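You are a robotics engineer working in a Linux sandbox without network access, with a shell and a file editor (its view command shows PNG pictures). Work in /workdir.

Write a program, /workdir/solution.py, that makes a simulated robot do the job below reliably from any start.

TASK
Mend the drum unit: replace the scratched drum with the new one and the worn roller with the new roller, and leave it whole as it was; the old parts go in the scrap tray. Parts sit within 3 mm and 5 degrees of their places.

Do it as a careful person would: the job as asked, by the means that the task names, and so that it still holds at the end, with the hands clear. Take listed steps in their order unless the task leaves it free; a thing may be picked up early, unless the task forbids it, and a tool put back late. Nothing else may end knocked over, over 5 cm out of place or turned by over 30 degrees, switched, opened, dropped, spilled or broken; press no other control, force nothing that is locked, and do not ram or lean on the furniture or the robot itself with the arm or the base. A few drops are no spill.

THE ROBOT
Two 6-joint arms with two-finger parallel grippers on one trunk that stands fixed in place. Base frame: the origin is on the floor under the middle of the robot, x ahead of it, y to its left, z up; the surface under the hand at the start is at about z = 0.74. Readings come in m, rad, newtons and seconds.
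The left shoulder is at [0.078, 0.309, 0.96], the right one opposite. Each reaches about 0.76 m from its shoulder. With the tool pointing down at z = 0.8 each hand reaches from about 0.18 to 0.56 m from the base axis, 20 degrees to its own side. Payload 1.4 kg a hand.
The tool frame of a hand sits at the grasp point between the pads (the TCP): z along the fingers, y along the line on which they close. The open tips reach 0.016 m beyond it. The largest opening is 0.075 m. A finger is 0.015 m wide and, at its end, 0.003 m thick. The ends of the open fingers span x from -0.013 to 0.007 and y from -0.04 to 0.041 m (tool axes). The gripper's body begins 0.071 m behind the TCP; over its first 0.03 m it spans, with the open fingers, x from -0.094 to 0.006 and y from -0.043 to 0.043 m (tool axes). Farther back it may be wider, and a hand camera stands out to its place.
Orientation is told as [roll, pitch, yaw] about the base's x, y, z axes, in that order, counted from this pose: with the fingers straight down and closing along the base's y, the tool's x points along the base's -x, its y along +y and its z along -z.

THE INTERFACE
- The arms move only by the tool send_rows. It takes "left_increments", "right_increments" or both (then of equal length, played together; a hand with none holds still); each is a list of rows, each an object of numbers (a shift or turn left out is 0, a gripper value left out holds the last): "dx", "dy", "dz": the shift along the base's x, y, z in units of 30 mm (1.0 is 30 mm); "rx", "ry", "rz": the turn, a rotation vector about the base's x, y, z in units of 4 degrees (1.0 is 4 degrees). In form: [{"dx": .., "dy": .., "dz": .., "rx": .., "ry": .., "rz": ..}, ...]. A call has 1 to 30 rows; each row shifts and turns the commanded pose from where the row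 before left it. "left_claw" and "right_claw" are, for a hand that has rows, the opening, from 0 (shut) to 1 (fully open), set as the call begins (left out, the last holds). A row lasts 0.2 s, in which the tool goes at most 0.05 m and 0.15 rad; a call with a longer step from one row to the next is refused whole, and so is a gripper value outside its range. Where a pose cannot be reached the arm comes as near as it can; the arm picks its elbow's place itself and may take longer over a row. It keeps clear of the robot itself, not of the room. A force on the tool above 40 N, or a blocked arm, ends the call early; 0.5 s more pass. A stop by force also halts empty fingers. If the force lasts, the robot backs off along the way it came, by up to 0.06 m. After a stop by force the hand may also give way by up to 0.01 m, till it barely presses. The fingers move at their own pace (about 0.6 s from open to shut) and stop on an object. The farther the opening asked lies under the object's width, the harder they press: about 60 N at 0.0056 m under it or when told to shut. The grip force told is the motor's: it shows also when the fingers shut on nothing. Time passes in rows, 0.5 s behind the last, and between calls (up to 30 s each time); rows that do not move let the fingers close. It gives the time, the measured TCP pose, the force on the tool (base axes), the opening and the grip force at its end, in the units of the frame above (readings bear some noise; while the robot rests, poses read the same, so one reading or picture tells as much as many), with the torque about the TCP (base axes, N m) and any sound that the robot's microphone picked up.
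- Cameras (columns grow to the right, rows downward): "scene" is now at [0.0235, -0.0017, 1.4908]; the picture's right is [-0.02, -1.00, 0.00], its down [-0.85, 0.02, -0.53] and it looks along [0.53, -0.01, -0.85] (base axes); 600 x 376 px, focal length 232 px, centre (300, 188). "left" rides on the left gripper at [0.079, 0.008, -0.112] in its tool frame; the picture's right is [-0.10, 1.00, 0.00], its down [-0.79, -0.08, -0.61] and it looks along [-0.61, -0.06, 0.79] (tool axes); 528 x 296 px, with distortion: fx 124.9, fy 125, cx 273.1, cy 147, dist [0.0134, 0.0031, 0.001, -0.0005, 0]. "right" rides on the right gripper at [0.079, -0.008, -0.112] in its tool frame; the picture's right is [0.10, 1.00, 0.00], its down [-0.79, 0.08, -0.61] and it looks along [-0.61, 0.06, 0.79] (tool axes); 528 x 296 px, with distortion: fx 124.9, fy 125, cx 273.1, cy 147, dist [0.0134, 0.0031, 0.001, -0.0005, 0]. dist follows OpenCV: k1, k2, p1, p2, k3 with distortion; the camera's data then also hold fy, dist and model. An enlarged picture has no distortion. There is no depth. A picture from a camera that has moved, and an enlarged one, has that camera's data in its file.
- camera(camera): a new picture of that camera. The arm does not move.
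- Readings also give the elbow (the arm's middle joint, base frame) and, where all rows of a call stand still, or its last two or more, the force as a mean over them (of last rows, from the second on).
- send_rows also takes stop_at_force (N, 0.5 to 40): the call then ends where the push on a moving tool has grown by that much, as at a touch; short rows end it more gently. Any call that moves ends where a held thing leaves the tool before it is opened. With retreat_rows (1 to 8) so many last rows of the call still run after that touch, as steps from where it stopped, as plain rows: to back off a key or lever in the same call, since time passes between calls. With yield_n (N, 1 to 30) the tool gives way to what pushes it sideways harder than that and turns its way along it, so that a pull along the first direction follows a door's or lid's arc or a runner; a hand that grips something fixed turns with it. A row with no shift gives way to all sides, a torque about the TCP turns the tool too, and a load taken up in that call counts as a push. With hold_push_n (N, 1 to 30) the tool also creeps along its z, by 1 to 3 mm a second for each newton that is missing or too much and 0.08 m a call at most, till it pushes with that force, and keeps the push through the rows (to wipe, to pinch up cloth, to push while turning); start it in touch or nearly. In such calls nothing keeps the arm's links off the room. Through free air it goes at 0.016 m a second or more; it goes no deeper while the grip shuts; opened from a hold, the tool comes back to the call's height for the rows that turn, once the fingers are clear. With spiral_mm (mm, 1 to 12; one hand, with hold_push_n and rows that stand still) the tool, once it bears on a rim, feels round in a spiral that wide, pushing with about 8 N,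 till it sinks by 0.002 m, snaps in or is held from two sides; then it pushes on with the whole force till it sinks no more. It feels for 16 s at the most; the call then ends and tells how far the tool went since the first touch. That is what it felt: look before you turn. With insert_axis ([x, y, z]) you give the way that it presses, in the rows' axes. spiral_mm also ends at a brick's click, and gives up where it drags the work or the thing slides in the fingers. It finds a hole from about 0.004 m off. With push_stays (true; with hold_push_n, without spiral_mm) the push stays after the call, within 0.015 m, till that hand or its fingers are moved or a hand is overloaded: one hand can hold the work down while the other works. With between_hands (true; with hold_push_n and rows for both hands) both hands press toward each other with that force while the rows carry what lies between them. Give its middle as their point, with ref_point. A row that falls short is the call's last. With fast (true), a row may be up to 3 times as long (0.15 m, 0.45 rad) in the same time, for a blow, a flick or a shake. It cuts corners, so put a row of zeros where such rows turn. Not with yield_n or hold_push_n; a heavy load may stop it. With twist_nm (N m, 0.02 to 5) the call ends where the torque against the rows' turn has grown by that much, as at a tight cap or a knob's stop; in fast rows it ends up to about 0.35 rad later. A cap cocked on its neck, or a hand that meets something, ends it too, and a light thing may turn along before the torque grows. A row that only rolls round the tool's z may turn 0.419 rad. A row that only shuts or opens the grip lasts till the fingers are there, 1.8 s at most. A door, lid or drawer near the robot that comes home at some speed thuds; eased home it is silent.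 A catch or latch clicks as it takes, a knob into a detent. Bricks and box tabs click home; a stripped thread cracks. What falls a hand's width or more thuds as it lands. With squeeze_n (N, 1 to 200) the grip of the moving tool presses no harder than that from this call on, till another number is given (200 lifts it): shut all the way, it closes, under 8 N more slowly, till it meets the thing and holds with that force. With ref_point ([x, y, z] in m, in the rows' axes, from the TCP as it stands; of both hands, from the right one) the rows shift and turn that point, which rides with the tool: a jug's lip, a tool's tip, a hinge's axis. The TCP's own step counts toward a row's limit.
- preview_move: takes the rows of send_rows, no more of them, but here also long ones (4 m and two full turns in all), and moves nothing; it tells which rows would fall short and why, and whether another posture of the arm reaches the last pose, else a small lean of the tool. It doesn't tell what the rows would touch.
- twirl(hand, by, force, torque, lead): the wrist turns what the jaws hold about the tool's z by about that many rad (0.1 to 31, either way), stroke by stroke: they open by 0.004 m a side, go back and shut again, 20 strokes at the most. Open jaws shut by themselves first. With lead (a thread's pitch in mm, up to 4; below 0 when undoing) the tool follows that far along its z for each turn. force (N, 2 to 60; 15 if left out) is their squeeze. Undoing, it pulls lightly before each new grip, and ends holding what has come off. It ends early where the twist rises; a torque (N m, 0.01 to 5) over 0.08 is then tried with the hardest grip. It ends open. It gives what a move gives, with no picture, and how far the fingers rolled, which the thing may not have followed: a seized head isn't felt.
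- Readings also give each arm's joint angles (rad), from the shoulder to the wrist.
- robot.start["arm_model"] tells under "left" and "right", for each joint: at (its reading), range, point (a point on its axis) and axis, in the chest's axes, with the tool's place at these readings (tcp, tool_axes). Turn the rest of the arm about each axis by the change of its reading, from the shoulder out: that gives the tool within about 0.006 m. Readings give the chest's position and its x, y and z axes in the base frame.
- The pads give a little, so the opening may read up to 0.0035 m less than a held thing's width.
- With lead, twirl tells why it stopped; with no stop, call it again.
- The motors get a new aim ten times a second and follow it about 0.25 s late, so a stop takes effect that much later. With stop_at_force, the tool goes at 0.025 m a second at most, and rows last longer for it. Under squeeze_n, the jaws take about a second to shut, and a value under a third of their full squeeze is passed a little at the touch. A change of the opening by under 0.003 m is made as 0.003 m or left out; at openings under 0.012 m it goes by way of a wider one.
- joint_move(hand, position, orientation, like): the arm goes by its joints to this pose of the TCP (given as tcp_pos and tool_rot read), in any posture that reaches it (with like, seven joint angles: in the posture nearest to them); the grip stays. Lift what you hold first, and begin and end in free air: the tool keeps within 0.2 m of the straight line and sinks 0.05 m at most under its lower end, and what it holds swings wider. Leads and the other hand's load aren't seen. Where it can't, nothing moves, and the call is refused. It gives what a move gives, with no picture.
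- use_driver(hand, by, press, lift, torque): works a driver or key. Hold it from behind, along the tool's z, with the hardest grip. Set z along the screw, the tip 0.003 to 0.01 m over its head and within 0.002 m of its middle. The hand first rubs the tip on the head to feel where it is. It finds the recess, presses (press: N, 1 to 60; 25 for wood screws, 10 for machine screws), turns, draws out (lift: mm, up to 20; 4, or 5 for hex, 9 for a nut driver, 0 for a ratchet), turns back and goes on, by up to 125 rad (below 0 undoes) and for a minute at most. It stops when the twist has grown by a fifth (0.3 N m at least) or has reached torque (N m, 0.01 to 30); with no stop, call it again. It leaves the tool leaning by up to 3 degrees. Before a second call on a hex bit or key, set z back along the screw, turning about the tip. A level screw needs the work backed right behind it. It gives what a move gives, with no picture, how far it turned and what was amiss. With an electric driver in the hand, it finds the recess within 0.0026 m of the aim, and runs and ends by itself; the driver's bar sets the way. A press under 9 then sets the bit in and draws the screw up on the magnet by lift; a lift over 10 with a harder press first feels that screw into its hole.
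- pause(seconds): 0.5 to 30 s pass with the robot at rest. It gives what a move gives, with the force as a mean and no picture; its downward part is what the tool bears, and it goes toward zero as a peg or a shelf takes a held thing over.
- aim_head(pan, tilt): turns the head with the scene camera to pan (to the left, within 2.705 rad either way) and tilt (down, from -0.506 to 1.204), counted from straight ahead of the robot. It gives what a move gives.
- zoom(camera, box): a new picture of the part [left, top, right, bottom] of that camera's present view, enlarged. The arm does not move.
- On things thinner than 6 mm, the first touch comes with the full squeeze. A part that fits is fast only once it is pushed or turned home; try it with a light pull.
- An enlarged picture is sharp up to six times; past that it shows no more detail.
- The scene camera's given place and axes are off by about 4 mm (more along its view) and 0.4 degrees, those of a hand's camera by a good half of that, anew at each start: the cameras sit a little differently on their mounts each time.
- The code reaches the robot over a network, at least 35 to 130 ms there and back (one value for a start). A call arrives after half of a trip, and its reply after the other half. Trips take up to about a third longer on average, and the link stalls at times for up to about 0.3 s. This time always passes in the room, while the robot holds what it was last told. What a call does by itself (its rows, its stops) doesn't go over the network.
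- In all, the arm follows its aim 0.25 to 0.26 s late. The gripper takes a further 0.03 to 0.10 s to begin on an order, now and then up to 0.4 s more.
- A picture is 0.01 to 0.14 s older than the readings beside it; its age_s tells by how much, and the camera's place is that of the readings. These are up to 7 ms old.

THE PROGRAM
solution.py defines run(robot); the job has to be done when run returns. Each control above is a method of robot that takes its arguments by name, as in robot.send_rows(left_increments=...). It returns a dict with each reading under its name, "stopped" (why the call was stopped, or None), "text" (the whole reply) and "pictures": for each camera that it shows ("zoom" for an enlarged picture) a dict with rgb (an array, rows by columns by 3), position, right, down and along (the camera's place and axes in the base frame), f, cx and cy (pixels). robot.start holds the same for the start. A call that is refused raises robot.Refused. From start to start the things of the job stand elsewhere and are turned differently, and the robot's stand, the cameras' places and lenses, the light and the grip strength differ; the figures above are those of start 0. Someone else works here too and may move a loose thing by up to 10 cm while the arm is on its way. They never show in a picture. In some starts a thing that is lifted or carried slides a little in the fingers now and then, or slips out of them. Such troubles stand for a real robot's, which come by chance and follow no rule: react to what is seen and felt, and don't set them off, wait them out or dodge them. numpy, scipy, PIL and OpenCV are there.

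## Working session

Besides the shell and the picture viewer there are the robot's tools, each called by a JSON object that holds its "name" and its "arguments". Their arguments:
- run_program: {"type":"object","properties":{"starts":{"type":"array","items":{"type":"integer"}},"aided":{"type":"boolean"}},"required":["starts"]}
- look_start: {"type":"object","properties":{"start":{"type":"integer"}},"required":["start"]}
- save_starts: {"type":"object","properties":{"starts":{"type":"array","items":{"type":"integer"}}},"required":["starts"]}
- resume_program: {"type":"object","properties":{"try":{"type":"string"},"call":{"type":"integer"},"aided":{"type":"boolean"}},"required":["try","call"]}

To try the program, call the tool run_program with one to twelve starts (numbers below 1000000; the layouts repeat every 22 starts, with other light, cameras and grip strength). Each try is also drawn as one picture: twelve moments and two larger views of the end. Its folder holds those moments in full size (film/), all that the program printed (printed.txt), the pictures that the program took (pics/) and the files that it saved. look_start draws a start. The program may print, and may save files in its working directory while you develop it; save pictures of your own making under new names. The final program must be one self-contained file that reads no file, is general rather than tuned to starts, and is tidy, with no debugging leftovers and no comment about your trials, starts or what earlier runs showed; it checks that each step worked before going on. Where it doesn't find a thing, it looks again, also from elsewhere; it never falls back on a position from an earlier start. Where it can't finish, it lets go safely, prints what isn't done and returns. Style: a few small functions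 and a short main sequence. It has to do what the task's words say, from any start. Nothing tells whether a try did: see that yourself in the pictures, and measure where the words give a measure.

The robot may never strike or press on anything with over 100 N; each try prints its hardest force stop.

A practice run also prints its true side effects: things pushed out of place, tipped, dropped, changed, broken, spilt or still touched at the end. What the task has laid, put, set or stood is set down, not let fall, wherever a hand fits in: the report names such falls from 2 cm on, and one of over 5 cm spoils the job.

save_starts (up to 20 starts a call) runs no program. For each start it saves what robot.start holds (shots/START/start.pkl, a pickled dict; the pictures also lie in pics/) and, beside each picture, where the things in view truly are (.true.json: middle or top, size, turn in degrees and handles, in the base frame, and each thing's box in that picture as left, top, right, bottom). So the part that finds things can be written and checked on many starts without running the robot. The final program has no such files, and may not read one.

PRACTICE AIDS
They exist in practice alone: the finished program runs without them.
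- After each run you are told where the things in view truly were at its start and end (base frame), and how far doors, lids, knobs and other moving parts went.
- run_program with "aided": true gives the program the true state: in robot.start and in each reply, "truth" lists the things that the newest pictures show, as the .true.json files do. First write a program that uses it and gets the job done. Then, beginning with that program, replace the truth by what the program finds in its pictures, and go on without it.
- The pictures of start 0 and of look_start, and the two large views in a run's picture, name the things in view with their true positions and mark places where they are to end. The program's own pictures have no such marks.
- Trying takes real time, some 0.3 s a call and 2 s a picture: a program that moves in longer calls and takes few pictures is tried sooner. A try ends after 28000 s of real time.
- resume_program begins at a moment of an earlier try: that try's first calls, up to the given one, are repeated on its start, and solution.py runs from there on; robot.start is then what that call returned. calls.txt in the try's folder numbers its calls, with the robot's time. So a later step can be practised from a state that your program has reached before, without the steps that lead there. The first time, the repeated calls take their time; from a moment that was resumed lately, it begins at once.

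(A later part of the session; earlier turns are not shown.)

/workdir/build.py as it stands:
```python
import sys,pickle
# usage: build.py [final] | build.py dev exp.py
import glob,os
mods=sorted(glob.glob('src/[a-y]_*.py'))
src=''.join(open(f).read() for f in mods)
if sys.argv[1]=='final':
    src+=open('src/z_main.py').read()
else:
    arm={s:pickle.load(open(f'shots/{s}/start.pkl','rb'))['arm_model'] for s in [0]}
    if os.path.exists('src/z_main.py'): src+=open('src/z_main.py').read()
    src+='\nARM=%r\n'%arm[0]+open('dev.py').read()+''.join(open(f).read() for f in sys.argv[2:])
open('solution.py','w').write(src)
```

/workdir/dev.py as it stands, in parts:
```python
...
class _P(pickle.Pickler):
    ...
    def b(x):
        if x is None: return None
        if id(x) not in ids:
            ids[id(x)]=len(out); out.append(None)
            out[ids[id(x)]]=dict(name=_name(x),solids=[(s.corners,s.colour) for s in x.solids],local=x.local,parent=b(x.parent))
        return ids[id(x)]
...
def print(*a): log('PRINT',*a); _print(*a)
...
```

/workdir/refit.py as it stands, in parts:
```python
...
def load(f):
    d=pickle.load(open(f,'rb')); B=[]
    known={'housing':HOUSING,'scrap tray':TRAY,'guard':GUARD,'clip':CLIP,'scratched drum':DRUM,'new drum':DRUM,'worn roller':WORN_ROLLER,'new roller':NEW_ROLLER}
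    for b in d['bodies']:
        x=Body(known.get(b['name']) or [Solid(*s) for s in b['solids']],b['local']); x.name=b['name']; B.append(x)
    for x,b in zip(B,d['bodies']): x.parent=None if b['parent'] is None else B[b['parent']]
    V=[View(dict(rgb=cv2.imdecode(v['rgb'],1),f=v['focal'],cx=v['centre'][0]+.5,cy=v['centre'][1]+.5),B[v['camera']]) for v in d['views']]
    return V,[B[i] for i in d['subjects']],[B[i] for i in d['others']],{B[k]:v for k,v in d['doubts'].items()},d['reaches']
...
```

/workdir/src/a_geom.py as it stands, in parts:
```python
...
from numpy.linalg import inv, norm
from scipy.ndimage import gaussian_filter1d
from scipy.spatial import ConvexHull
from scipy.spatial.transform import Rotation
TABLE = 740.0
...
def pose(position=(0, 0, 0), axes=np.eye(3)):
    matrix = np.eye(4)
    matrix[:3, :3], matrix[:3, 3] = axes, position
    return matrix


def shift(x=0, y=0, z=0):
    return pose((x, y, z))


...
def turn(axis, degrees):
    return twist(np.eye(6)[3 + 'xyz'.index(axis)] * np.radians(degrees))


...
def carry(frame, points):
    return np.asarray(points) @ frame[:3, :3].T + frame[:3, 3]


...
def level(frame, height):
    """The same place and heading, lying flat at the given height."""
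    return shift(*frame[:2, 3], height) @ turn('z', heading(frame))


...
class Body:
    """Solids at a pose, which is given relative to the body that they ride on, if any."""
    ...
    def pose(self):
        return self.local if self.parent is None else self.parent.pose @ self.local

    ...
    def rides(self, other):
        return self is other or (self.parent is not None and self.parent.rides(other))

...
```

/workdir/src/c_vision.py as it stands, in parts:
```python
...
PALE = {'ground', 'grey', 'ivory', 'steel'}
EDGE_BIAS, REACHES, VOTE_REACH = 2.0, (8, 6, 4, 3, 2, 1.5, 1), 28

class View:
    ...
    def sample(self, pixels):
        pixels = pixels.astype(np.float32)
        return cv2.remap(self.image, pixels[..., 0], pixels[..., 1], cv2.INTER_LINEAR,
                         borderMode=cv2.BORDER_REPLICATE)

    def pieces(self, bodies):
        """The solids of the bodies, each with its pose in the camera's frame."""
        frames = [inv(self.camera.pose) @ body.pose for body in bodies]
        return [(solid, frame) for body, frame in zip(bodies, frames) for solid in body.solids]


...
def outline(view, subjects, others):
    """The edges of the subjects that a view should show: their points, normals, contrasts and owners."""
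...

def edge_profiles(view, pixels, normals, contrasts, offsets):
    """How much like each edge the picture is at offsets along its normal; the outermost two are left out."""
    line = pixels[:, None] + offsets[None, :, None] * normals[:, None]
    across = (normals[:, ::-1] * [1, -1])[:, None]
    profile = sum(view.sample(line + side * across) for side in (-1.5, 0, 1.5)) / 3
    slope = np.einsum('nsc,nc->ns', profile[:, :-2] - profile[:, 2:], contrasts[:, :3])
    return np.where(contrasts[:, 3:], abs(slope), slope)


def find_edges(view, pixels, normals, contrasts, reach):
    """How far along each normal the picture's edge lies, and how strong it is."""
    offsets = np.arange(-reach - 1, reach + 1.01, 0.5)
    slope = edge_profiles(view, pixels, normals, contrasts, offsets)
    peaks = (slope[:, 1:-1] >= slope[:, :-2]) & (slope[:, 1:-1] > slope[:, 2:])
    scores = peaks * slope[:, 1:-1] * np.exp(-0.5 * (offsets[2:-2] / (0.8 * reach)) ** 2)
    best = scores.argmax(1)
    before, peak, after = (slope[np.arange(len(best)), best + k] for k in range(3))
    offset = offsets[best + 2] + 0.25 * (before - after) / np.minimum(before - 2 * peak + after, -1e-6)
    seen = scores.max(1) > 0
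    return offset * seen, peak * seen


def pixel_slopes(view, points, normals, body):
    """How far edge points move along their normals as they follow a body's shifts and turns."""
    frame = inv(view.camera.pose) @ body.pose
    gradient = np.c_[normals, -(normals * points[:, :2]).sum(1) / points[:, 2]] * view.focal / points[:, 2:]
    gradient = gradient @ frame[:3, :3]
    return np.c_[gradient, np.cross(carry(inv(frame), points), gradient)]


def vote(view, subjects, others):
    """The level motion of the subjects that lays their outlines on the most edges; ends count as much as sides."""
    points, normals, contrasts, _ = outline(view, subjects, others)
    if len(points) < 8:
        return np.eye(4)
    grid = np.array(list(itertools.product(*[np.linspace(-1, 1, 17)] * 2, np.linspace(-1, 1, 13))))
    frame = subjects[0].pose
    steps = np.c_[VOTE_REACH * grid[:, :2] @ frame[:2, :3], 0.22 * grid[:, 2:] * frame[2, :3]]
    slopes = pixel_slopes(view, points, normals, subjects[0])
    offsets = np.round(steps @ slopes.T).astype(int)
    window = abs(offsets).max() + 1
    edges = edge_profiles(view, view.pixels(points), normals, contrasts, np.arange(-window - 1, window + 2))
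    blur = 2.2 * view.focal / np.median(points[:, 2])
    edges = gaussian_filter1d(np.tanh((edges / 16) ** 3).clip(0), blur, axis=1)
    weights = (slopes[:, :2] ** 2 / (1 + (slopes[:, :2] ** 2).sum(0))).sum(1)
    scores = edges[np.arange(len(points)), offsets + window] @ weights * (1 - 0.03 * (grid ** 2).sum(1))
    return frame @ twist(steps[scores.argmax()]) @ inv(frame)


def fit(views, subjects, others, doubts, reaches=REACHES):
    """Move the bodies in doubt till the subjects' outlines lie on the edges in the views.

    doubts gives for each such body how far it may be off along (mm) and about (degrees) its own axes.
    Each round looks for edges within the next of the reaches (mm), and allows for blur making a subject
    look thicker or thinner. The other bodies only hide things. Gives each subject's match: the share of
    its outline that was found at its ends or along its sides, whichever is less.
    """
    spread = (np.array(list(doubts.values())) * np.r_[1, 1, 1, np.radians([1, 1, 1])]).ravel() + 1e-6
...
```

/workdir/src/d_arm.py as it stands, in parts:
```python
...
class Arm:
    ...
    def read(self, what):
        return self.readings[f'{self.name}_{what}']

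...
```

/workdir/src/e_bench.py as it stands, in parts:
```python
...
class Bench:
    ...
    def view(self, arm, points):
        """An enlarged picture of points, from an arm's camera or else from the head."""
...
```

{"name": "resume_program", "arguments": {"try": "021_start4", "call": 96}}

```text
start 4: the program ran to its end; ended at 165 s after 13 calls; force stops 0; side effects: wj housing is still touched; picture: runs/023_start4/film.png
truly, at the start (base frame, m): drum housing middle [0.494, 0.05, 0.77], turned -52.0 degrees; new roller middle [0.589, 0.274, 0.758], turned -16.0 degrees; new drum middle [0.601, 0.317, 0.764], turned -16.0 degrees; drum guard middle [0.49, 0.048, 0.796], turned -52.0 degrees; bearing clip middle [0.4, 0.14, 0.802], turned -52.0 degrees; bearing clip middle [0.557, -0.063, 0.802], turned -52.0 degrees; scratched drum middle [0.478, 0.039, 0.784], turned -52.0 degrees; scrap top [0.605, -0.163, 0.744], turned -90.0 degrees; memory carton middle [0.325, 0.29, 0.748], turned -98.0 degrees; roller rest middle [0.596, 0.298, 0.752], turned -16.0 degrees; push pin middle [0.562, 0.405, 0.766], turned 90.0 degrees; memory card middle [0.485, 0.462, 0.761], turned -90.0 degrees; memory card middle [0.52, 0.462, 0.761], turned -90.0 degrees; push pin middle [0.562, 0.443, 0.766], turned 90.0 degrees; push pin middle [0.562, 0.481, 0.766], turned 90.0 degrees; cooler holder middle [0.58, 0.462, 0.749], turned -90.0 degrees
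truly, at the end (base frame, m): drum housing middle [0.495, 0.05, 0.77], turned -52.0 degrees; new roller middle [0.589, 0.274, 0.758], turned -16.0 degrees; new drum middle [0.601, 0.317, 0.764], turned -16.0 degrees; drum guard middle [0.345, -0.058, 0.761], turned -82.0 degrees; bearing clip middle [0.402, 0.14, 0.802], turned -52.0 degrees; bearing clip middle [0.558, -0.063, 0.802], turned -52.0 degrees; scratched drum middle [0.48, 0.039, 0.784], turned -52.0 degrees; worn roller middle [0.48, 0.039, 0.766], turned -52.0 degrees; scrap top [0.605, -0.163, 0.744], turned -90.0 degrees; scrap tray middle [0.605, -0.163, 0.756], turned -90.0 degrees; memory carton middle [0.325, 0.29, 0.748], turned -98.0 degrees; roller rest middle [0.596, 0.298, 0.752], turned -16.0 degrees; push pin middle [0.562, 0.405, 0.766], turned 90.0 degrees; leaflet middle [0.86, 0.124, 0.873], turned -94.0 degrees; memory card middle [0.485, 0.462, 0.761], turned -90.0 degrees; push pin middle [0.562, 0.443, 0.766], turned 90.0 degrees
0 150.1 [396.1 143.1 870.7] [ -3.5  -8.9 -46. ] [1.8, -0.9, 0.1] [0.0, 0.05, 0.0] 0.036 [-0.1, 1.2, 24.9] []
2.5 151.3 [396.  143.5 871.9] [ -3.4  -8.9 -46. ] [1.0, 0.1, -0.7] [0.0, -0.06, -0.05] 0.036 [0.2, 0.4, 24.2] []
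2.5 152.5 [395.6 143.3 874.8] [ -3.4  -8.9 -46. ] [-0.2, -0.3, -0.3] [-0.02, -0.01, -0.01] 0.036 [-0.8, 0.6, 25.3] []
2.5 153.7 [395.5 143.6 877.6] [ -3.4  -8.9 -45.9] [-0.2, 0.1, -0.8] [0.0, -0.02, 0.03] 0.036 [-1.8, 1.3, 25.6] []
2.5 154.9 [395.9 143.7 879.6] [ -3.4  -9.  -45.9] [-0.3, 0.5, -1.0] [-0.01, -0.04, 0.03] 0.036 [-2.0, 1.0, 24.2] []
2.5 156.2 [396.1 143.5 883.2] [ -3.4  -9.  -45.9] [-1.6, 0.4, -0.1] [0.02, -0.01, 0.0] 0.036 [-1.4, 0.1, 25.2] []
2.5 157.4 [396.1 143.9 884.6] [ -3.4  -9.  -45.9] [0.0, 0.0, -1.4] [0.03, -0.04, 0.01] 0.036 [-0.3, 0.8, 24.6] []
2.5 158.6 [396.  143.6 886.8] [ -3.4  -8.9 -45.9] [-1.1, -0.6, -0.7] [0.0, -0.01, 0.0] 0.036 [-1.1, 0.8, 25.5] []
2.5 159.8 [395.9 143.3 889.9] [ -3.4  -9.  -45.9] [2.3, -1.8, -1.0] [-0.02, -0.01, 0.01] 0.036 [-1.3, 0.9, 24.4] []
2.5 161.1 [395.5 143.3 892.2] [ -3.5  -8.9 -45.9] [0.4, -0.4, -1.0] [0.02, 0.03, -0.01] 0.036 [-0.5, -0.3, 26.0] []
2.5 162.3 [396.1 142.7 894.9] [ -3.4  -9.  -46. ] [0.1, -0.2, -2.0] [0.0, -0.05, 0.02] 0.036 [-1.3, 0.2, 24.5] []
2.5 163.5 [395.7 143.4 897.1] [ -3.4  -9.  -45.9] [0.4, -0.2, -0.8] [-0.01, -0.02, 0.03] 0.036 [-1.4, 1.2, 24.7] []
2.5 164.7 [395.5 143.1 901.2] [ -3.4  -9.  -45.9] [0.2, -0.6, -0.7] [0.01, -0.04, 0.01] 0.036 [-1.3, 0.6, 24.9] []
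```

```bash
cd /workdir && grep -E '^    #(9[4-8]) ' runs/021_start4/log.txt | sed 's/  */ /g' | cut -c1-200; grep -c pop runs/021_start[1-5]/log.txt
```

```text
 #94 l t 148.6 p [395.8 143.4 870.6] [ -3.5 -8.9 -46. ] F [ 2.5 -0.8 0.6] g 36.0 0 
 #97 l t 151.2 p [398.4 143.1 828.8] [ -3.4 -9.1 -45.9] F [-0.4 -0.3 1.6] g 36.0 0 
runs/021_start1/log.txt:4
runs/021_start2/log.txt:5
runs/021_start3/log.txt:3
runs/021_start4/log.txt:3
runs/021_start5/log.txt:3
```

{"name": "resume_program", "arguments": {"try": "021_start4", "call": 104}}

```text
start 4: the program ran to its end; ended at 173 s after 13 calls; force stops 0; side effects: wj housing is still touched; wj clip1 is still touched; picture: runs/024_start4/film.png
truly, at the start (base frame, m): drum housing middle [0.494, 0.05, 0.77], turned -52.0 degrees; new roller middle [0.589, 0.274, 0.758], turned -16.0 degrees; new drum middle [0.601, 0.317, 0.764], turned -16.0 degrees; drum guard middle [0.49, 0.048, 0.796], turned -52.0 degrees; bearing clip middle [0.4, 0.14, 0.802], turned -52.0 degrees; bearing clip middle [0.557, -0.063, 0.802], turned -52.0 degrees; scratched drum middle [0.478, 0.039, 0.784], turned -52.0 degrees; scrap top [0.605, -0.163, 0.744], turned -90.0 degrees; memory carton middle [0.325, 0.29, 0.748], turned -98.0 degrees; roller rest middle [0.596, 0.298, 0.752], turned -16.0 degrees; push pin middle [0.562, 0.405, 0.766], turned 90.0 degrees; memory card middle [0.485, 0.462, 0.761], turned -90.0 degrees; memory card middle [0.52, 0.462, 0.761], turned -90.0 degrees; push pin middle [0.562, 0.443, 0.766], turned 90.0 degrees; push pin middle [0.562, 0.481, 0.766], turned 90.0 degrees; cooler holder middle [0.58, 0.462, 0.749], turned -90.0 degrees
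truly, at the end (base frame, m): drum housing middle [0.495, 0.05, 0.77], turned -52.0 degrees; new roller middle [0.589, 0.274, 0.758], turned -16.0 degrees; new drum middle [0.601, 0.317, 0.764], turned -16.0 degrees; drum guard middle [0.345, -0.058, 0.761], turned -82.0 degrees; bearing clip middle [0.402, 0.14, 0.83], turned -52.0 degrees; bearing clip middle [0.558, -0.063, 0.802], turned -52.0 degrees; scratched drum middle [0.48, 0.039, 0.784], turned -52.0 degrees; worn roller middle [0.48, 0.039, 0.766], turned -52.0 degrees; memory carton middle [0.325, 0.29, 0.748], turned -98.0 degrees; scrap tray middle [0.605, -0.163, 0.756], turned -90.0 degrees; roller rest middle [0.596, 0.298, 0.752], turned -16.0 degrees; push pin middle [0.562, 0.405, 0.766], turned 90.0 degrees; leaflet middle [0.86, 0.124, 0.873], turned -94.0 degrees; memory card middle [0.485, 0.462, 0.761], turned -90.0 degrees; push pin middle [0.562, 0.443, 0.766], turned 90.0 degrees; memory card middle [0.52, 0.462, 0.761], turned -90.0 degrees
0 158.0 [398.1 144.2 818.1] [ -3.6  -8.1 -46. ] [-0.2, 0.7, 2.2] [0.03, -0.03, -0.05] 0.0229 [-0.7, 0.0, 24.5] []
2.5 159.2 [398.4 144.3 818.5] [ -3.6  -8.  -46.1] [1.7, -1.1, -0.5] [0.0, -0.04, -0.02] 0.0229 [-0.9, 1.2, 24.0] []
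2.5 160.4 [398.4 144.3 819. ] [ -3.6  -8.1 -46.1] [-2.3, 0.8, -6.7] [-0.04, -0.09, -0.01] 0.0229 [-0.3, 0.4, 25.6] []
2.5 161.6 [398.5 143.9 823.3] [ -3.5  -8.1 -46.1] [-0.1, -0.1, -0.3] [0.0, -0.05, 0.02] 0.0229 [-1.8, 1.3, 24.6] ['heard: pop']
2.5 162.8 [398.5 144.4 825.9] [ -3.6  -8.1 -46.1] [0.8, -1.4, -1.0] [-0.01, -0.02, 0.0] 0.0229 [-2.1, -0.1, 25.0] []
2.5 164.1 [398.2 144.2 829. ] [ -3.6  -8.  -46.1] [1.3, -0.6, -1.8] [-0.02, -0.02, 0.02] 0.0229 [-1.1, 0.9, 24.9] []
2.5 165.2 [397.5 145.2 831.5] [ -3.6  -8.  -46. ] [0.3, -0.4, -0.7] [0.0, -0.06, -0.04] 0.0229 [-1.1, 0.2, 25.2] []
2.5 166.5 [398.2 144.1 834. ] [ -3.6  -8.1 -46.1] [1.2, -0.1, -1.1] [-0.04, -0.04, -0.03] 0.0229 [-0.8, -0.5, 25.2] []
2.5 167.7 [398.1 143.8 836.8] [ -3.6  -8.1 -46.1] [-0.5, 0.5, -1.7] [-0.02, -0.04, -0.01] 0.0229 [-1.8, 0.9, 25.9] []
2.5 168.9 [398.1 143.9 839.1] [ -3.6  -8.  -46.1] [3.6, -0.7, -0.6] [0.03, 0.05, 0.0] 0.0229 [-2.1, 0.2, 24.7] []
2.5 170.1 [397.9 143.8 841.2] [ -3.6  -8.1 -46.2] [-0.5, -0.3, -2.2] [-0.03, -0.02, 0.01] 0.0229 [-0.8, -0.1, 25.4] []
2.5 171.4 [398.  143.6 845.2] [ -3.6  -8.1 -46.2] [0.0, 0.7, -1.4] [-0.02, -0.02, -0.01] 0.0229 [-0.9, 1.4, 25.6] []
2.5 172.6 [398.2 143.7 846.7] [ -3.6  -8.  -46.2] [0.4, -0.5, -1.5] [-0.01, -0.03, -0.01] 0.0229 [-1.1, 0.9, 24.5] []
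```

```bash
cd /workdir && cat > solution.py <<'EOF'
import numpy as np
def run(robot):
    def go(dz, n=1, still=2, **k):
        r = robot.send_rows(left_increments=[{'dz': dz/30/n}]*n+[{}]*still, **k)
        print(dz, r['clock'], np.round(np.array(r['left_tcp_pos'])*1000,1), np.degrees(r['left_tool_rot']).round(1), r['left_wrist_force'], r['left_torque'], r['left_finger_gap'], r['left_finger_force'], r['right_wrist_force'][2], [l for l in r['text'].split('\n') if 'heard' in l or 'stopped' in l])
    go(0, still=0, left_claw=0, squeeze_n=20)
    go(0)
    for i in range(6): go(2.5)
    go(0, still=0, left_claw=0, squeeze_n=200)
EOF
```

```text
(no output)
```

{"name": "resume_program", "arguments": {"try": "021_start0", "call": 101}}

```text
start 0: the program ran to its end; ended at 149 s after 9 calls; force stops 0; side effects: wj housing is still touched; wj clip1 is still touched; picture: runs/025_start0/film.png
truly, at the start (base frame, m): drum housing middle [0.441, -0.073, 0.77], turned -88.0 degrees; new roller middle [0.486, 0.13, 0.758], turned 15.0 degrees; new drum middle [0.474, 0.173, 0.764], turned 15.0 degrees; drum guard middle [0.436, -0.073, 0.796], turned -88.0 degrees; bearing clip middle [0.418, 0.055, 0.802], turned -88.0 degrees; bearing clip middle [0.425, -0.201, 0.802], turned -88.0 degrees; scratched drum middle [0.422, -0.073, 0.784], turned -88.0 degrees; scrap top [0.555, -0.313, 0.744], turned -90.0 degrees; memory card middle [0.435, 0.312, 0.761], turned -90.0 degrees; memory card middle [0.47, 0.312, 0.761], turned -90.0 degrees; push pin middle [0.512, 0.369, 0.766], turned 90.0 degrees; push pin middle [0.512, 0.331, 0.766], turned 90.0 degrees; push pin middle [0.512, 0.293, 0.766], turned 90.0 degrees; main board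 middle [0.52, 0.54, 0.759], turned -90.0 degrees; scrap tray middle [0.555, -0.313, 0.756], turned -90.0 degrees; push pin middle [0.512, 0.255, 0.766], turned 90.0 degrees
truly, at the end (base frame, m): drum housing middle [0.441, -0.074, 0.77], turned -88.0 degrees; new roller middle [0.486, 0.13, 0.758], turned 15.0 degrees; new drum middle [0.474, 0.173, 0.764], turned 15.0 degrees; drum guard middle [0.322, -0.072, 0.761], turned -88.0 degrees; bearing clip middle [0.42, 0.053, 0.815], turned -88.0 degrees; bearing clip middle [0.425, -0.202, 0.802], turned -88.0 degrees; scratched drum middle [0.422, -0.074, 0.784], turned -88.0 degrees; worn roller middle [0.422, -0.074, 0.766], turned -88.0 degrees; scrap top [0.555, -0.313, 0.744], turned -90.0 degrees; roller rest middle [0.479, 0.154, 0.752], turned 15.0 degrees; memory carton middle [0.275, 0.14, 0.748], turned -98.0 degrees; push pin middle [0.512, 0.255, 0.766], turned 90.0 degrees; scrap tray middle [0.555, -0.313, 0.756], turned -90.0 degrees; push pin middle [0.512, 0.293, 0.766], turned 90.0 degrees; memory card middle [0.435, 0.312, 0.761], turned -90.0 degrees; memory card middle [0.47, 0.312, 0.761], turned -90.0 degrees
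0 139.6 [424.2  52.  816.8] [ -1.3 -10.7 -93.9] [0.0, -0.4, 3.5] [0.0, -0.07, -0.01] 0.0235 16.2 28.5 ['heard: pop']
0 140.8 [424.2  52.  816.8] [ -1.3 -10.7 -93.9] [0.6, -0.7, 2.9] [0.03, -0.02, 0.02] 0.0235 16.4 28.2 []
2.5 141.9 [424.3  52.  817.7] [ -1.3 -10.7 -93.9] [-1.6, 1.1, -1.4] [-0.01, -0.02, 0.01] 0.0235 15.5 27.8 []
2.5 143.1 [424.1  52.2 820.5] [ -1.5 -10.6 -93.8] [1.3, -0.6, 0.4] [0.0, 0.0, 0.0] 0.0235 16.0 28.4 []
2.5 144.3 [424.5  52.7 822. ] [ -1.4 -10.6 -93.8] [-0.4, -0.6, -0.5] [-0.02, -0.04, 0.02] 0.0235 15.9 28.3 []
2.5 145.4 [424.9  53.2 825. ] [ -1.6 -10.6 -93.7] [-0.8, -0.3, -1.8] [0.03, -0.05, -0.01] 0.0235 15.8 28.1 []
2.5 146.6 [424.7  52.3 827.7] [ -1.4 -10.7 -93.8] [-0.2, 0.4, -1.8] [0.0, 0.01, 0.02] 0.0235 16.1 26.8 []
2.5 147.8 [425.8  52.2 830.8] [ -1.4 -10.7 -93.8] [-0.7, 0.3, -1.4] [-0.03, 0.03, 0.03] 0.0235 16.4 28.9 []
0 149.1 [426.   52.  831.1] [ -1.3 -10.7 -93.8] [-1.3, 0.4, -0.9] [-0.04, -0.03, 0.0] 0.023 58.7 27.3 []
```

```bash
cd /workdir && python3 build.py dev && python3 - <<'EOF'
import re
p='src/c_vision.py'; s=open(p).read()
old=s[s.index('def edge_profiles('):s.index('def pixel_slopes(')]
new='''def find_edges(view, pixels, normals, contrasts, reach):
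    """How far along each normal the picture's edge lies, and how strong it is."""
    offsets = np.arange(-reach - 1, reach + 1.01, 0.5)
    line = pixels[:, None] + offsets[None, :, None] * normals[:, None]
    across = (normals[:, ::-1] * [1, -1])[:, None]
    profile = sum(view.sample(line + side * across) for side in (-1.5, 0, 1.5)) / 3
    slope = np.einsum('nsc,nc->ns', profile[:, :-2] - profile[:, 2:], contrasts[:, :3])
    slope = np.where(contrasts[:, 3:], abs(slope), slope)
    peaks = (slope[:, 1:-1] >= slope[:, :-2]) & (slope[:, 1:-1] > slope[:, 2:])
    scores = peaks * slope[:, 1:-1] * np.exp(-0.5 * (offsets[2:-2] / (0.8 * reach)) ** 2)
    best = scores.argmax(1)
    before, peak, after = (slope[np.arange(len(best)), best + k] for k in range(3))
    offset = offsets[best + 2] + 0.25 * (before - after) / np.minimum(before - 2 * peak + after, -1e-6)
    seen = scores.max(1) > 0
    return offset * seen, peak * seen


'''
s=s.replace(old,new)
old=s[s.index('def vote('):s.index('def fit(')]
new='''def vote(view, subjects, others):
    """The level motion of the subjects that lays their outlines on the most edges; ends count as much as sides."""
    points, normals, contrasts, _ = outline(view, subjects, others)
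    if len(points) < 8:
        return np.eye(4)
    frame = level(subjects[0].pose, TABLE)
    slopes = pixel_slopes(view, points, normals, Body([], frame))[:, :2] ** 2
    weights = (slopes / (1 + slopes.sum(0))).sum(1)
    ways = np.round(np.arctan2(normals[:, 1], normals[:, 0]) / np.pi * 8) % 16 * np.pi / 8
    kinds, kind = np.unique(np.c_[ways, contrasts], axis=0, return_inverse=True)
    blur = 1.8 * view.focal / np.median(points[:, 2])
    maps = np.array([view.edges(way, colour, either, blur) for way, *colour, either in kinds])
    shifts = np.array(list(itertools.product(*[np.linspace(-VOTE_REACH, VOTE_REACH, 21)] * 2, [0])))
    seen, results = inv(view.camera.pose) @ frame, []
    for angle in np.linspace(-12, 12, 13):
        turned = carry(seen @ turn('z', angle) @ inv(seen), points)
        pixels = np.clip(view.pixels(turned + (shifts @ seen[:3, :3].T)[:, None]) / 2, 0, view.size / 2 - 1).astype(int)
        scores = maps[kind, pixels[..., 1], pixels[..., 0]] @ weights
        scores *= 1 - 0.03 * ((shifts / VOTE_REACH) ** 2).sum(1) - 0.03 * (angle / 12) ** 2
        results.append((scores.max(), pose(shifts[scores.argmax()]) @ turn('z', angle)))
    return frame @ max(results, key=lambda result: result[0])[1] @ inv(frame)


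'''
s=s.replace(old,new)
s=s.replace('''    def pieces(self, bodies):''','''    def edges(self, way, colour, either, blur):
        """A map, at half size, of how near an edge is that faces a way and falls off along a colour."""
        shade = self.image @ np.float32(colour)
        slope = -(np.cos(way) * cv2.Sobel(shade, -1, 1, 0) + np.sin(way) * cv2.Sobel(shade, -1, 0, 1)) / 8
        across = (np.sin(way) * cv2.Sobel(shade, -1, 1, 0) - np.cos(way) * cv2.Sobel(shade, -1, 0, 1)) / 8
        strength = np.tanh((((abs(slope) if either else slope) - abs(across)).clip(0) / EDGE_STEP) ** 3)
        return cv2.GaussianBlur(cv2.resize(strength, None, fx=0.5, fy=0.5, interpolation=cv2.INTER_AREA), (0, 0), blur / 2)

    def pieces(self, bodies):''')
s=s.replace("EDGE_BIAS, REACHES, VOTE_REACH = 2.0, (8, 6, 4, 3, 2, 1.5, 1), 28","EDGE_BIAS, EDGE_STEP, REACHES, VOTE_REACH = 2.0, 4.0, (8, 6, 4, 3, 2, 1.5, 1), 28")
open(p,'w').write(s)
s=open('src/a_geom.py').read().replace('from scipy.ndimage import gaussian_filter1d\n','');open('src/a_geom.py','w').write(s)
EOF
cat lib.py | head -20
cat > tv.py <<'EOF'
# vote test: perturb stored fits, see whether the vote + fit returns
from refit import *
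import glob,time,re
rng=np.random.default_rng(0)
def trial(f,n=4):
    V,S,O,D,R=load(f); V=V[:1]; root=S[0]; group=[b for b in S if b.rides(root)]; O=O+[b for b in S if b not in group]
    dz={root:(8,8,0,0,0,6)}
    root.local=vote(V[0],group,O)@root.local
    m0=fit(V,group,O,dz,REACHES[2:])[root]; ref=root.local.copy(); out=[]
    for k in range(n):
        root.local=shift(*rng.uniform(-17,17,2))@ref@turn('z',rng.uniform(-6,6))
        t=time.time(); root.local=vote(V[0],group,O)@root.local; t=time.time()-t
        e0=norm((root.local-ref)[:3,3]); m=fit(V,group,O,dz,REACHES[2:])[root]
        out.append(f'{e0:.1f}>{norm((root.local-ref)[:3,3]):.1f}/{m:.2f}')
    print(f,root.name,f'{m0:.2f}',out,f'{t:.2f}s')
for f in sys.argv[1:]: trial(f)
EOF
python3 tv.py runs/021_start3/f{141,143,147,149,140,057}.pkl runs/021_start2/f{163,165,167,049,051}.pkl runs/021_start0/f{031,036,041}.pkl
```

```text
import glob as _g
exec(''.join(open(f).read() for f in sorted(_g.glob('/workdir/src/[a-y]_*.py'))))
import pickle,json
np.set_printoptions(precision=2,suppress=True,linewidth=200)
runs/021_start3/f141.pkl clip 0.31 ['10.4>10.2/0.86', '9.8>10.2/0.86', '0.4>0.0/0.31', '8.6>10.2/0.86'] 0.12s
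runs/021_start3/f143.pkl clip 0.11 ['31.6>34.0/0.30', '27.0>28.2/0.75', '32.7>33.9/0.30', '28.9>28.4/0.73'] 0.11s
runs/021_start3/f147.pkl clip 0.90 ['9.4>10.3/0.33', '1.5>0.0/0.90', '1.4>0.0/0.90', '1.3>0.0/0.90'] 0.11s
runs/021_start3/f149.pkl clip 0.10 ['27.9>28.1/0.82', '26.7>28.2/0.68', '33.0>34.6/0.23', '2.6>0.0/0.10'] 0.08s
runs/021_start3/f140.pkl clip 0.83 ['1.5>0.0/0.83', '0.9>0.0/0.83', '2.4>0.0/0.83', '1.2>0.0/0.83'] 0.11s
runs/021_start3/f057.pkl clip 0.12 ['26.8>27.1/0.06', '22.1>22.6/0.06', '26.7>29.2/0.03', '15.6>13.1/0.40'] 0.10s
runs/021_start2/f163.pkl new roller 0.59 ['1.2>0.0/0.61', '1.7>2.2/0.57', '1.7>0.0/0.63', '1.8>0.0/0.61'] 0.22s
runs/021_start2/f165.pkl new roller 0.51 ['1.5>0.2/0.63', '1.2>0.1/0.51', '1.8>0.2/0.63', '1.4>0.0/0.53'] 0.10s
runs/021_start2/f167.pkl new roller 0.60 ['1.6>0.3/0.68', '1.2>0.5/0.68', '2.2>0.2/0.71', '3.5>2.8/0.40'] 0.11s
runs/021_start2/f049.pkl housing 0.84 ['1.9>0.0/0.84', '0.8>0.0/0.84', '2.7>0.0/0.84', '2.0>0.0/0.84'] 0.47s
runs/021_start2/f051.pkl housing 0.92 ['0.2>0.0/0.92', '2.8>0.0/0.92', '0.9>0.0/0.92', '2.5>0.0/0.92'] 0.20s
runs/021_start0/f031.pkl housing 0.22 ['1.9>0.1/0.24', '0.7>0.0/0.23', '2.0>0.1/0.21', '2.4>0.1/0.21'] 0.62s
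runs/021_start0/f036.pkl housing 0.74 ['0.8>0.0/0.74', '0.5>0.0/0.74', '1.4>0.0/0.74', '0.8>0.0/0.75'] 0.35s
runs/021_start0/f041.pkl guard 0.97 ['0.4>0.0/0.97', '1.5>0.0/0.97', '1.2>0.0/0.97', '1.9>0.0/0.97'] 0.17s
```

```bash
cd /workdir && python3 - <<'EOF'
p='src/c_vision.py'; s=open(p).read()
old=s[s.index('    def edges('):s.index('    def pieces(')]
new='''    def edges(self, way, colour, either, reach):
        """A map, at half size, of whether there is an edge within reach that faces a way and falls off along a colour."""
        shade = cv2.pyrDown(self.image @ np.float32(colour))
        right, down = cv2.Sobel(shade, -1, 1, 0) / 8, cv2.Sobel(shade, -1, 0, 1) / 8
        slope, across = -np.cos(way) * right - np.sin(way) * down, np.sin(way) * right - np.cos(way) * down
        step = max(EDGE_STEP, 6 * np.median(abs(slope)))
        strength = np.tanh((((abs(slope) if either else slope) - 1.5 * abs(across)).clip(0) / step) ** 3)
        return cv2.GaussianBlur(cv2.dilate(strength, np.ones((int(reach) | 1,) * 2)), (0, 0), reach / 3)

'''
s=s.replace(old,new)
s=s.replace("blur = 1.8 * view.focal / np.median(points[:, 2])","reach = 1.4 * view.focal / np.median(points[:, 2])").replace("view.edges(way, colour, either, blur) for","view.edges(way, colour, either, reach) for")
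s=s.replace("2.0, 4.0, (8,","2.0, 2.5, (8,")
open(p,'w').write(s)
EOF
python3 tv.py runs/021_start3/f{141,143,147,149,140,055}.pkl runs/021_start2/f{163,165,167,049,051}.pkl runs/021_start0/f{031,036,041}.pkl
```

```text
runs/021_start3/f141.pkl clip 0.86 ['1.2>0.0/0.86', '0.9>0.0/0.86', '0.5>0.0/0.86', '0.4>0.0/0.86'] 0.07s
runs/021_start3/f143.pkl clip 0.60 ['1.2>0.5/0.80', '1.1>0.5/0.79', '1.3>0.3/0.76', '1.2>0.0/0.61'] 0.09s
runs/021_start3/f147.pkl clip 0.90 ['1.6>0.0/0.90', '1.3>0.0/0.90', '1.7>0.0/0.90', '1.6>0.0/0.90'] 0.07s
runs/021_start3/f149.pkl clip 0.67 ['1.2>0.1/0.69', '1.2>0.1/0.69', '1.3>0.1/0.68', '0.4>0.1/0.70'] 0.07s
runs/021_start3/f140.pkl clip 0.83 ['1.6>0.0/0.83', '1.0>0.0/0.83', '1.6>0.0/0.83', '1.2>0.0/0.83'] 0.07s
runs/021_start3/f055.pkl clip 0.89 ['0.9>0.0/0.89', '1.1>0.0/0.89', '1.6>0.0/0.89', '0.9>0.0/0.89'] 0.05s
runs/021_start2/f163.pkl new roller 0.59 ['1.2>0.0/0.61', '1.8>0.0/0.61', '1.7>0.0/0.63', '1.8>0.0/0.61'] 0.18s
runs/021_start2/f165.pkl new roller 0.51 ['3.2>0.3/0.59', '1.2>0.1/0.51', '1.8>0.2/0.63', '1.4>0.0/0.53'] 0.05s
runs/021_start2/f167.pkl new roller 0.60 ['1.6>0.3/0.68', '1.2>0.5/0.68', '2.2>0.2/0.71', '3.5>2.8/0.40'] 0.08s
runs/021_start2/f049.pkl housing 0.84 ['1.9>0.0/0.84', '0.8>0.0/0.84', '2.7>0.0/0.84', '2.0>0.0/0.84'] 0.33s
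runs/021_start2/f051.pkl housing 0.92 ['0.2>0.0/0.92', '2.8>0.0/0.92', '0.9>0.0/0.92', '2.5>0.0/0.92'] 0.24s
runs/021_start0/f031.pkl housing 0.21 ['1.9>0.1/0.20', '0.7>0.2/0.23', '2.6>2.7/0.21', '1.8>0.1/0.21'] 0.38s
runs/021_start0/f036.pkl housing 0.74 ['0.8>0.0/0.74', '0.5>0.0/0.74', '1.4>0.0/0.74', '0.8>0.0/0.75'] 0.44s
runs/021_start0/f041.pkl guard 0.97 ['0.4>0.0/0.97', '1.5>0.0/0.97', '1.2>0.0/0.97', '2.3>0.0/0.97'] 0.12s
```

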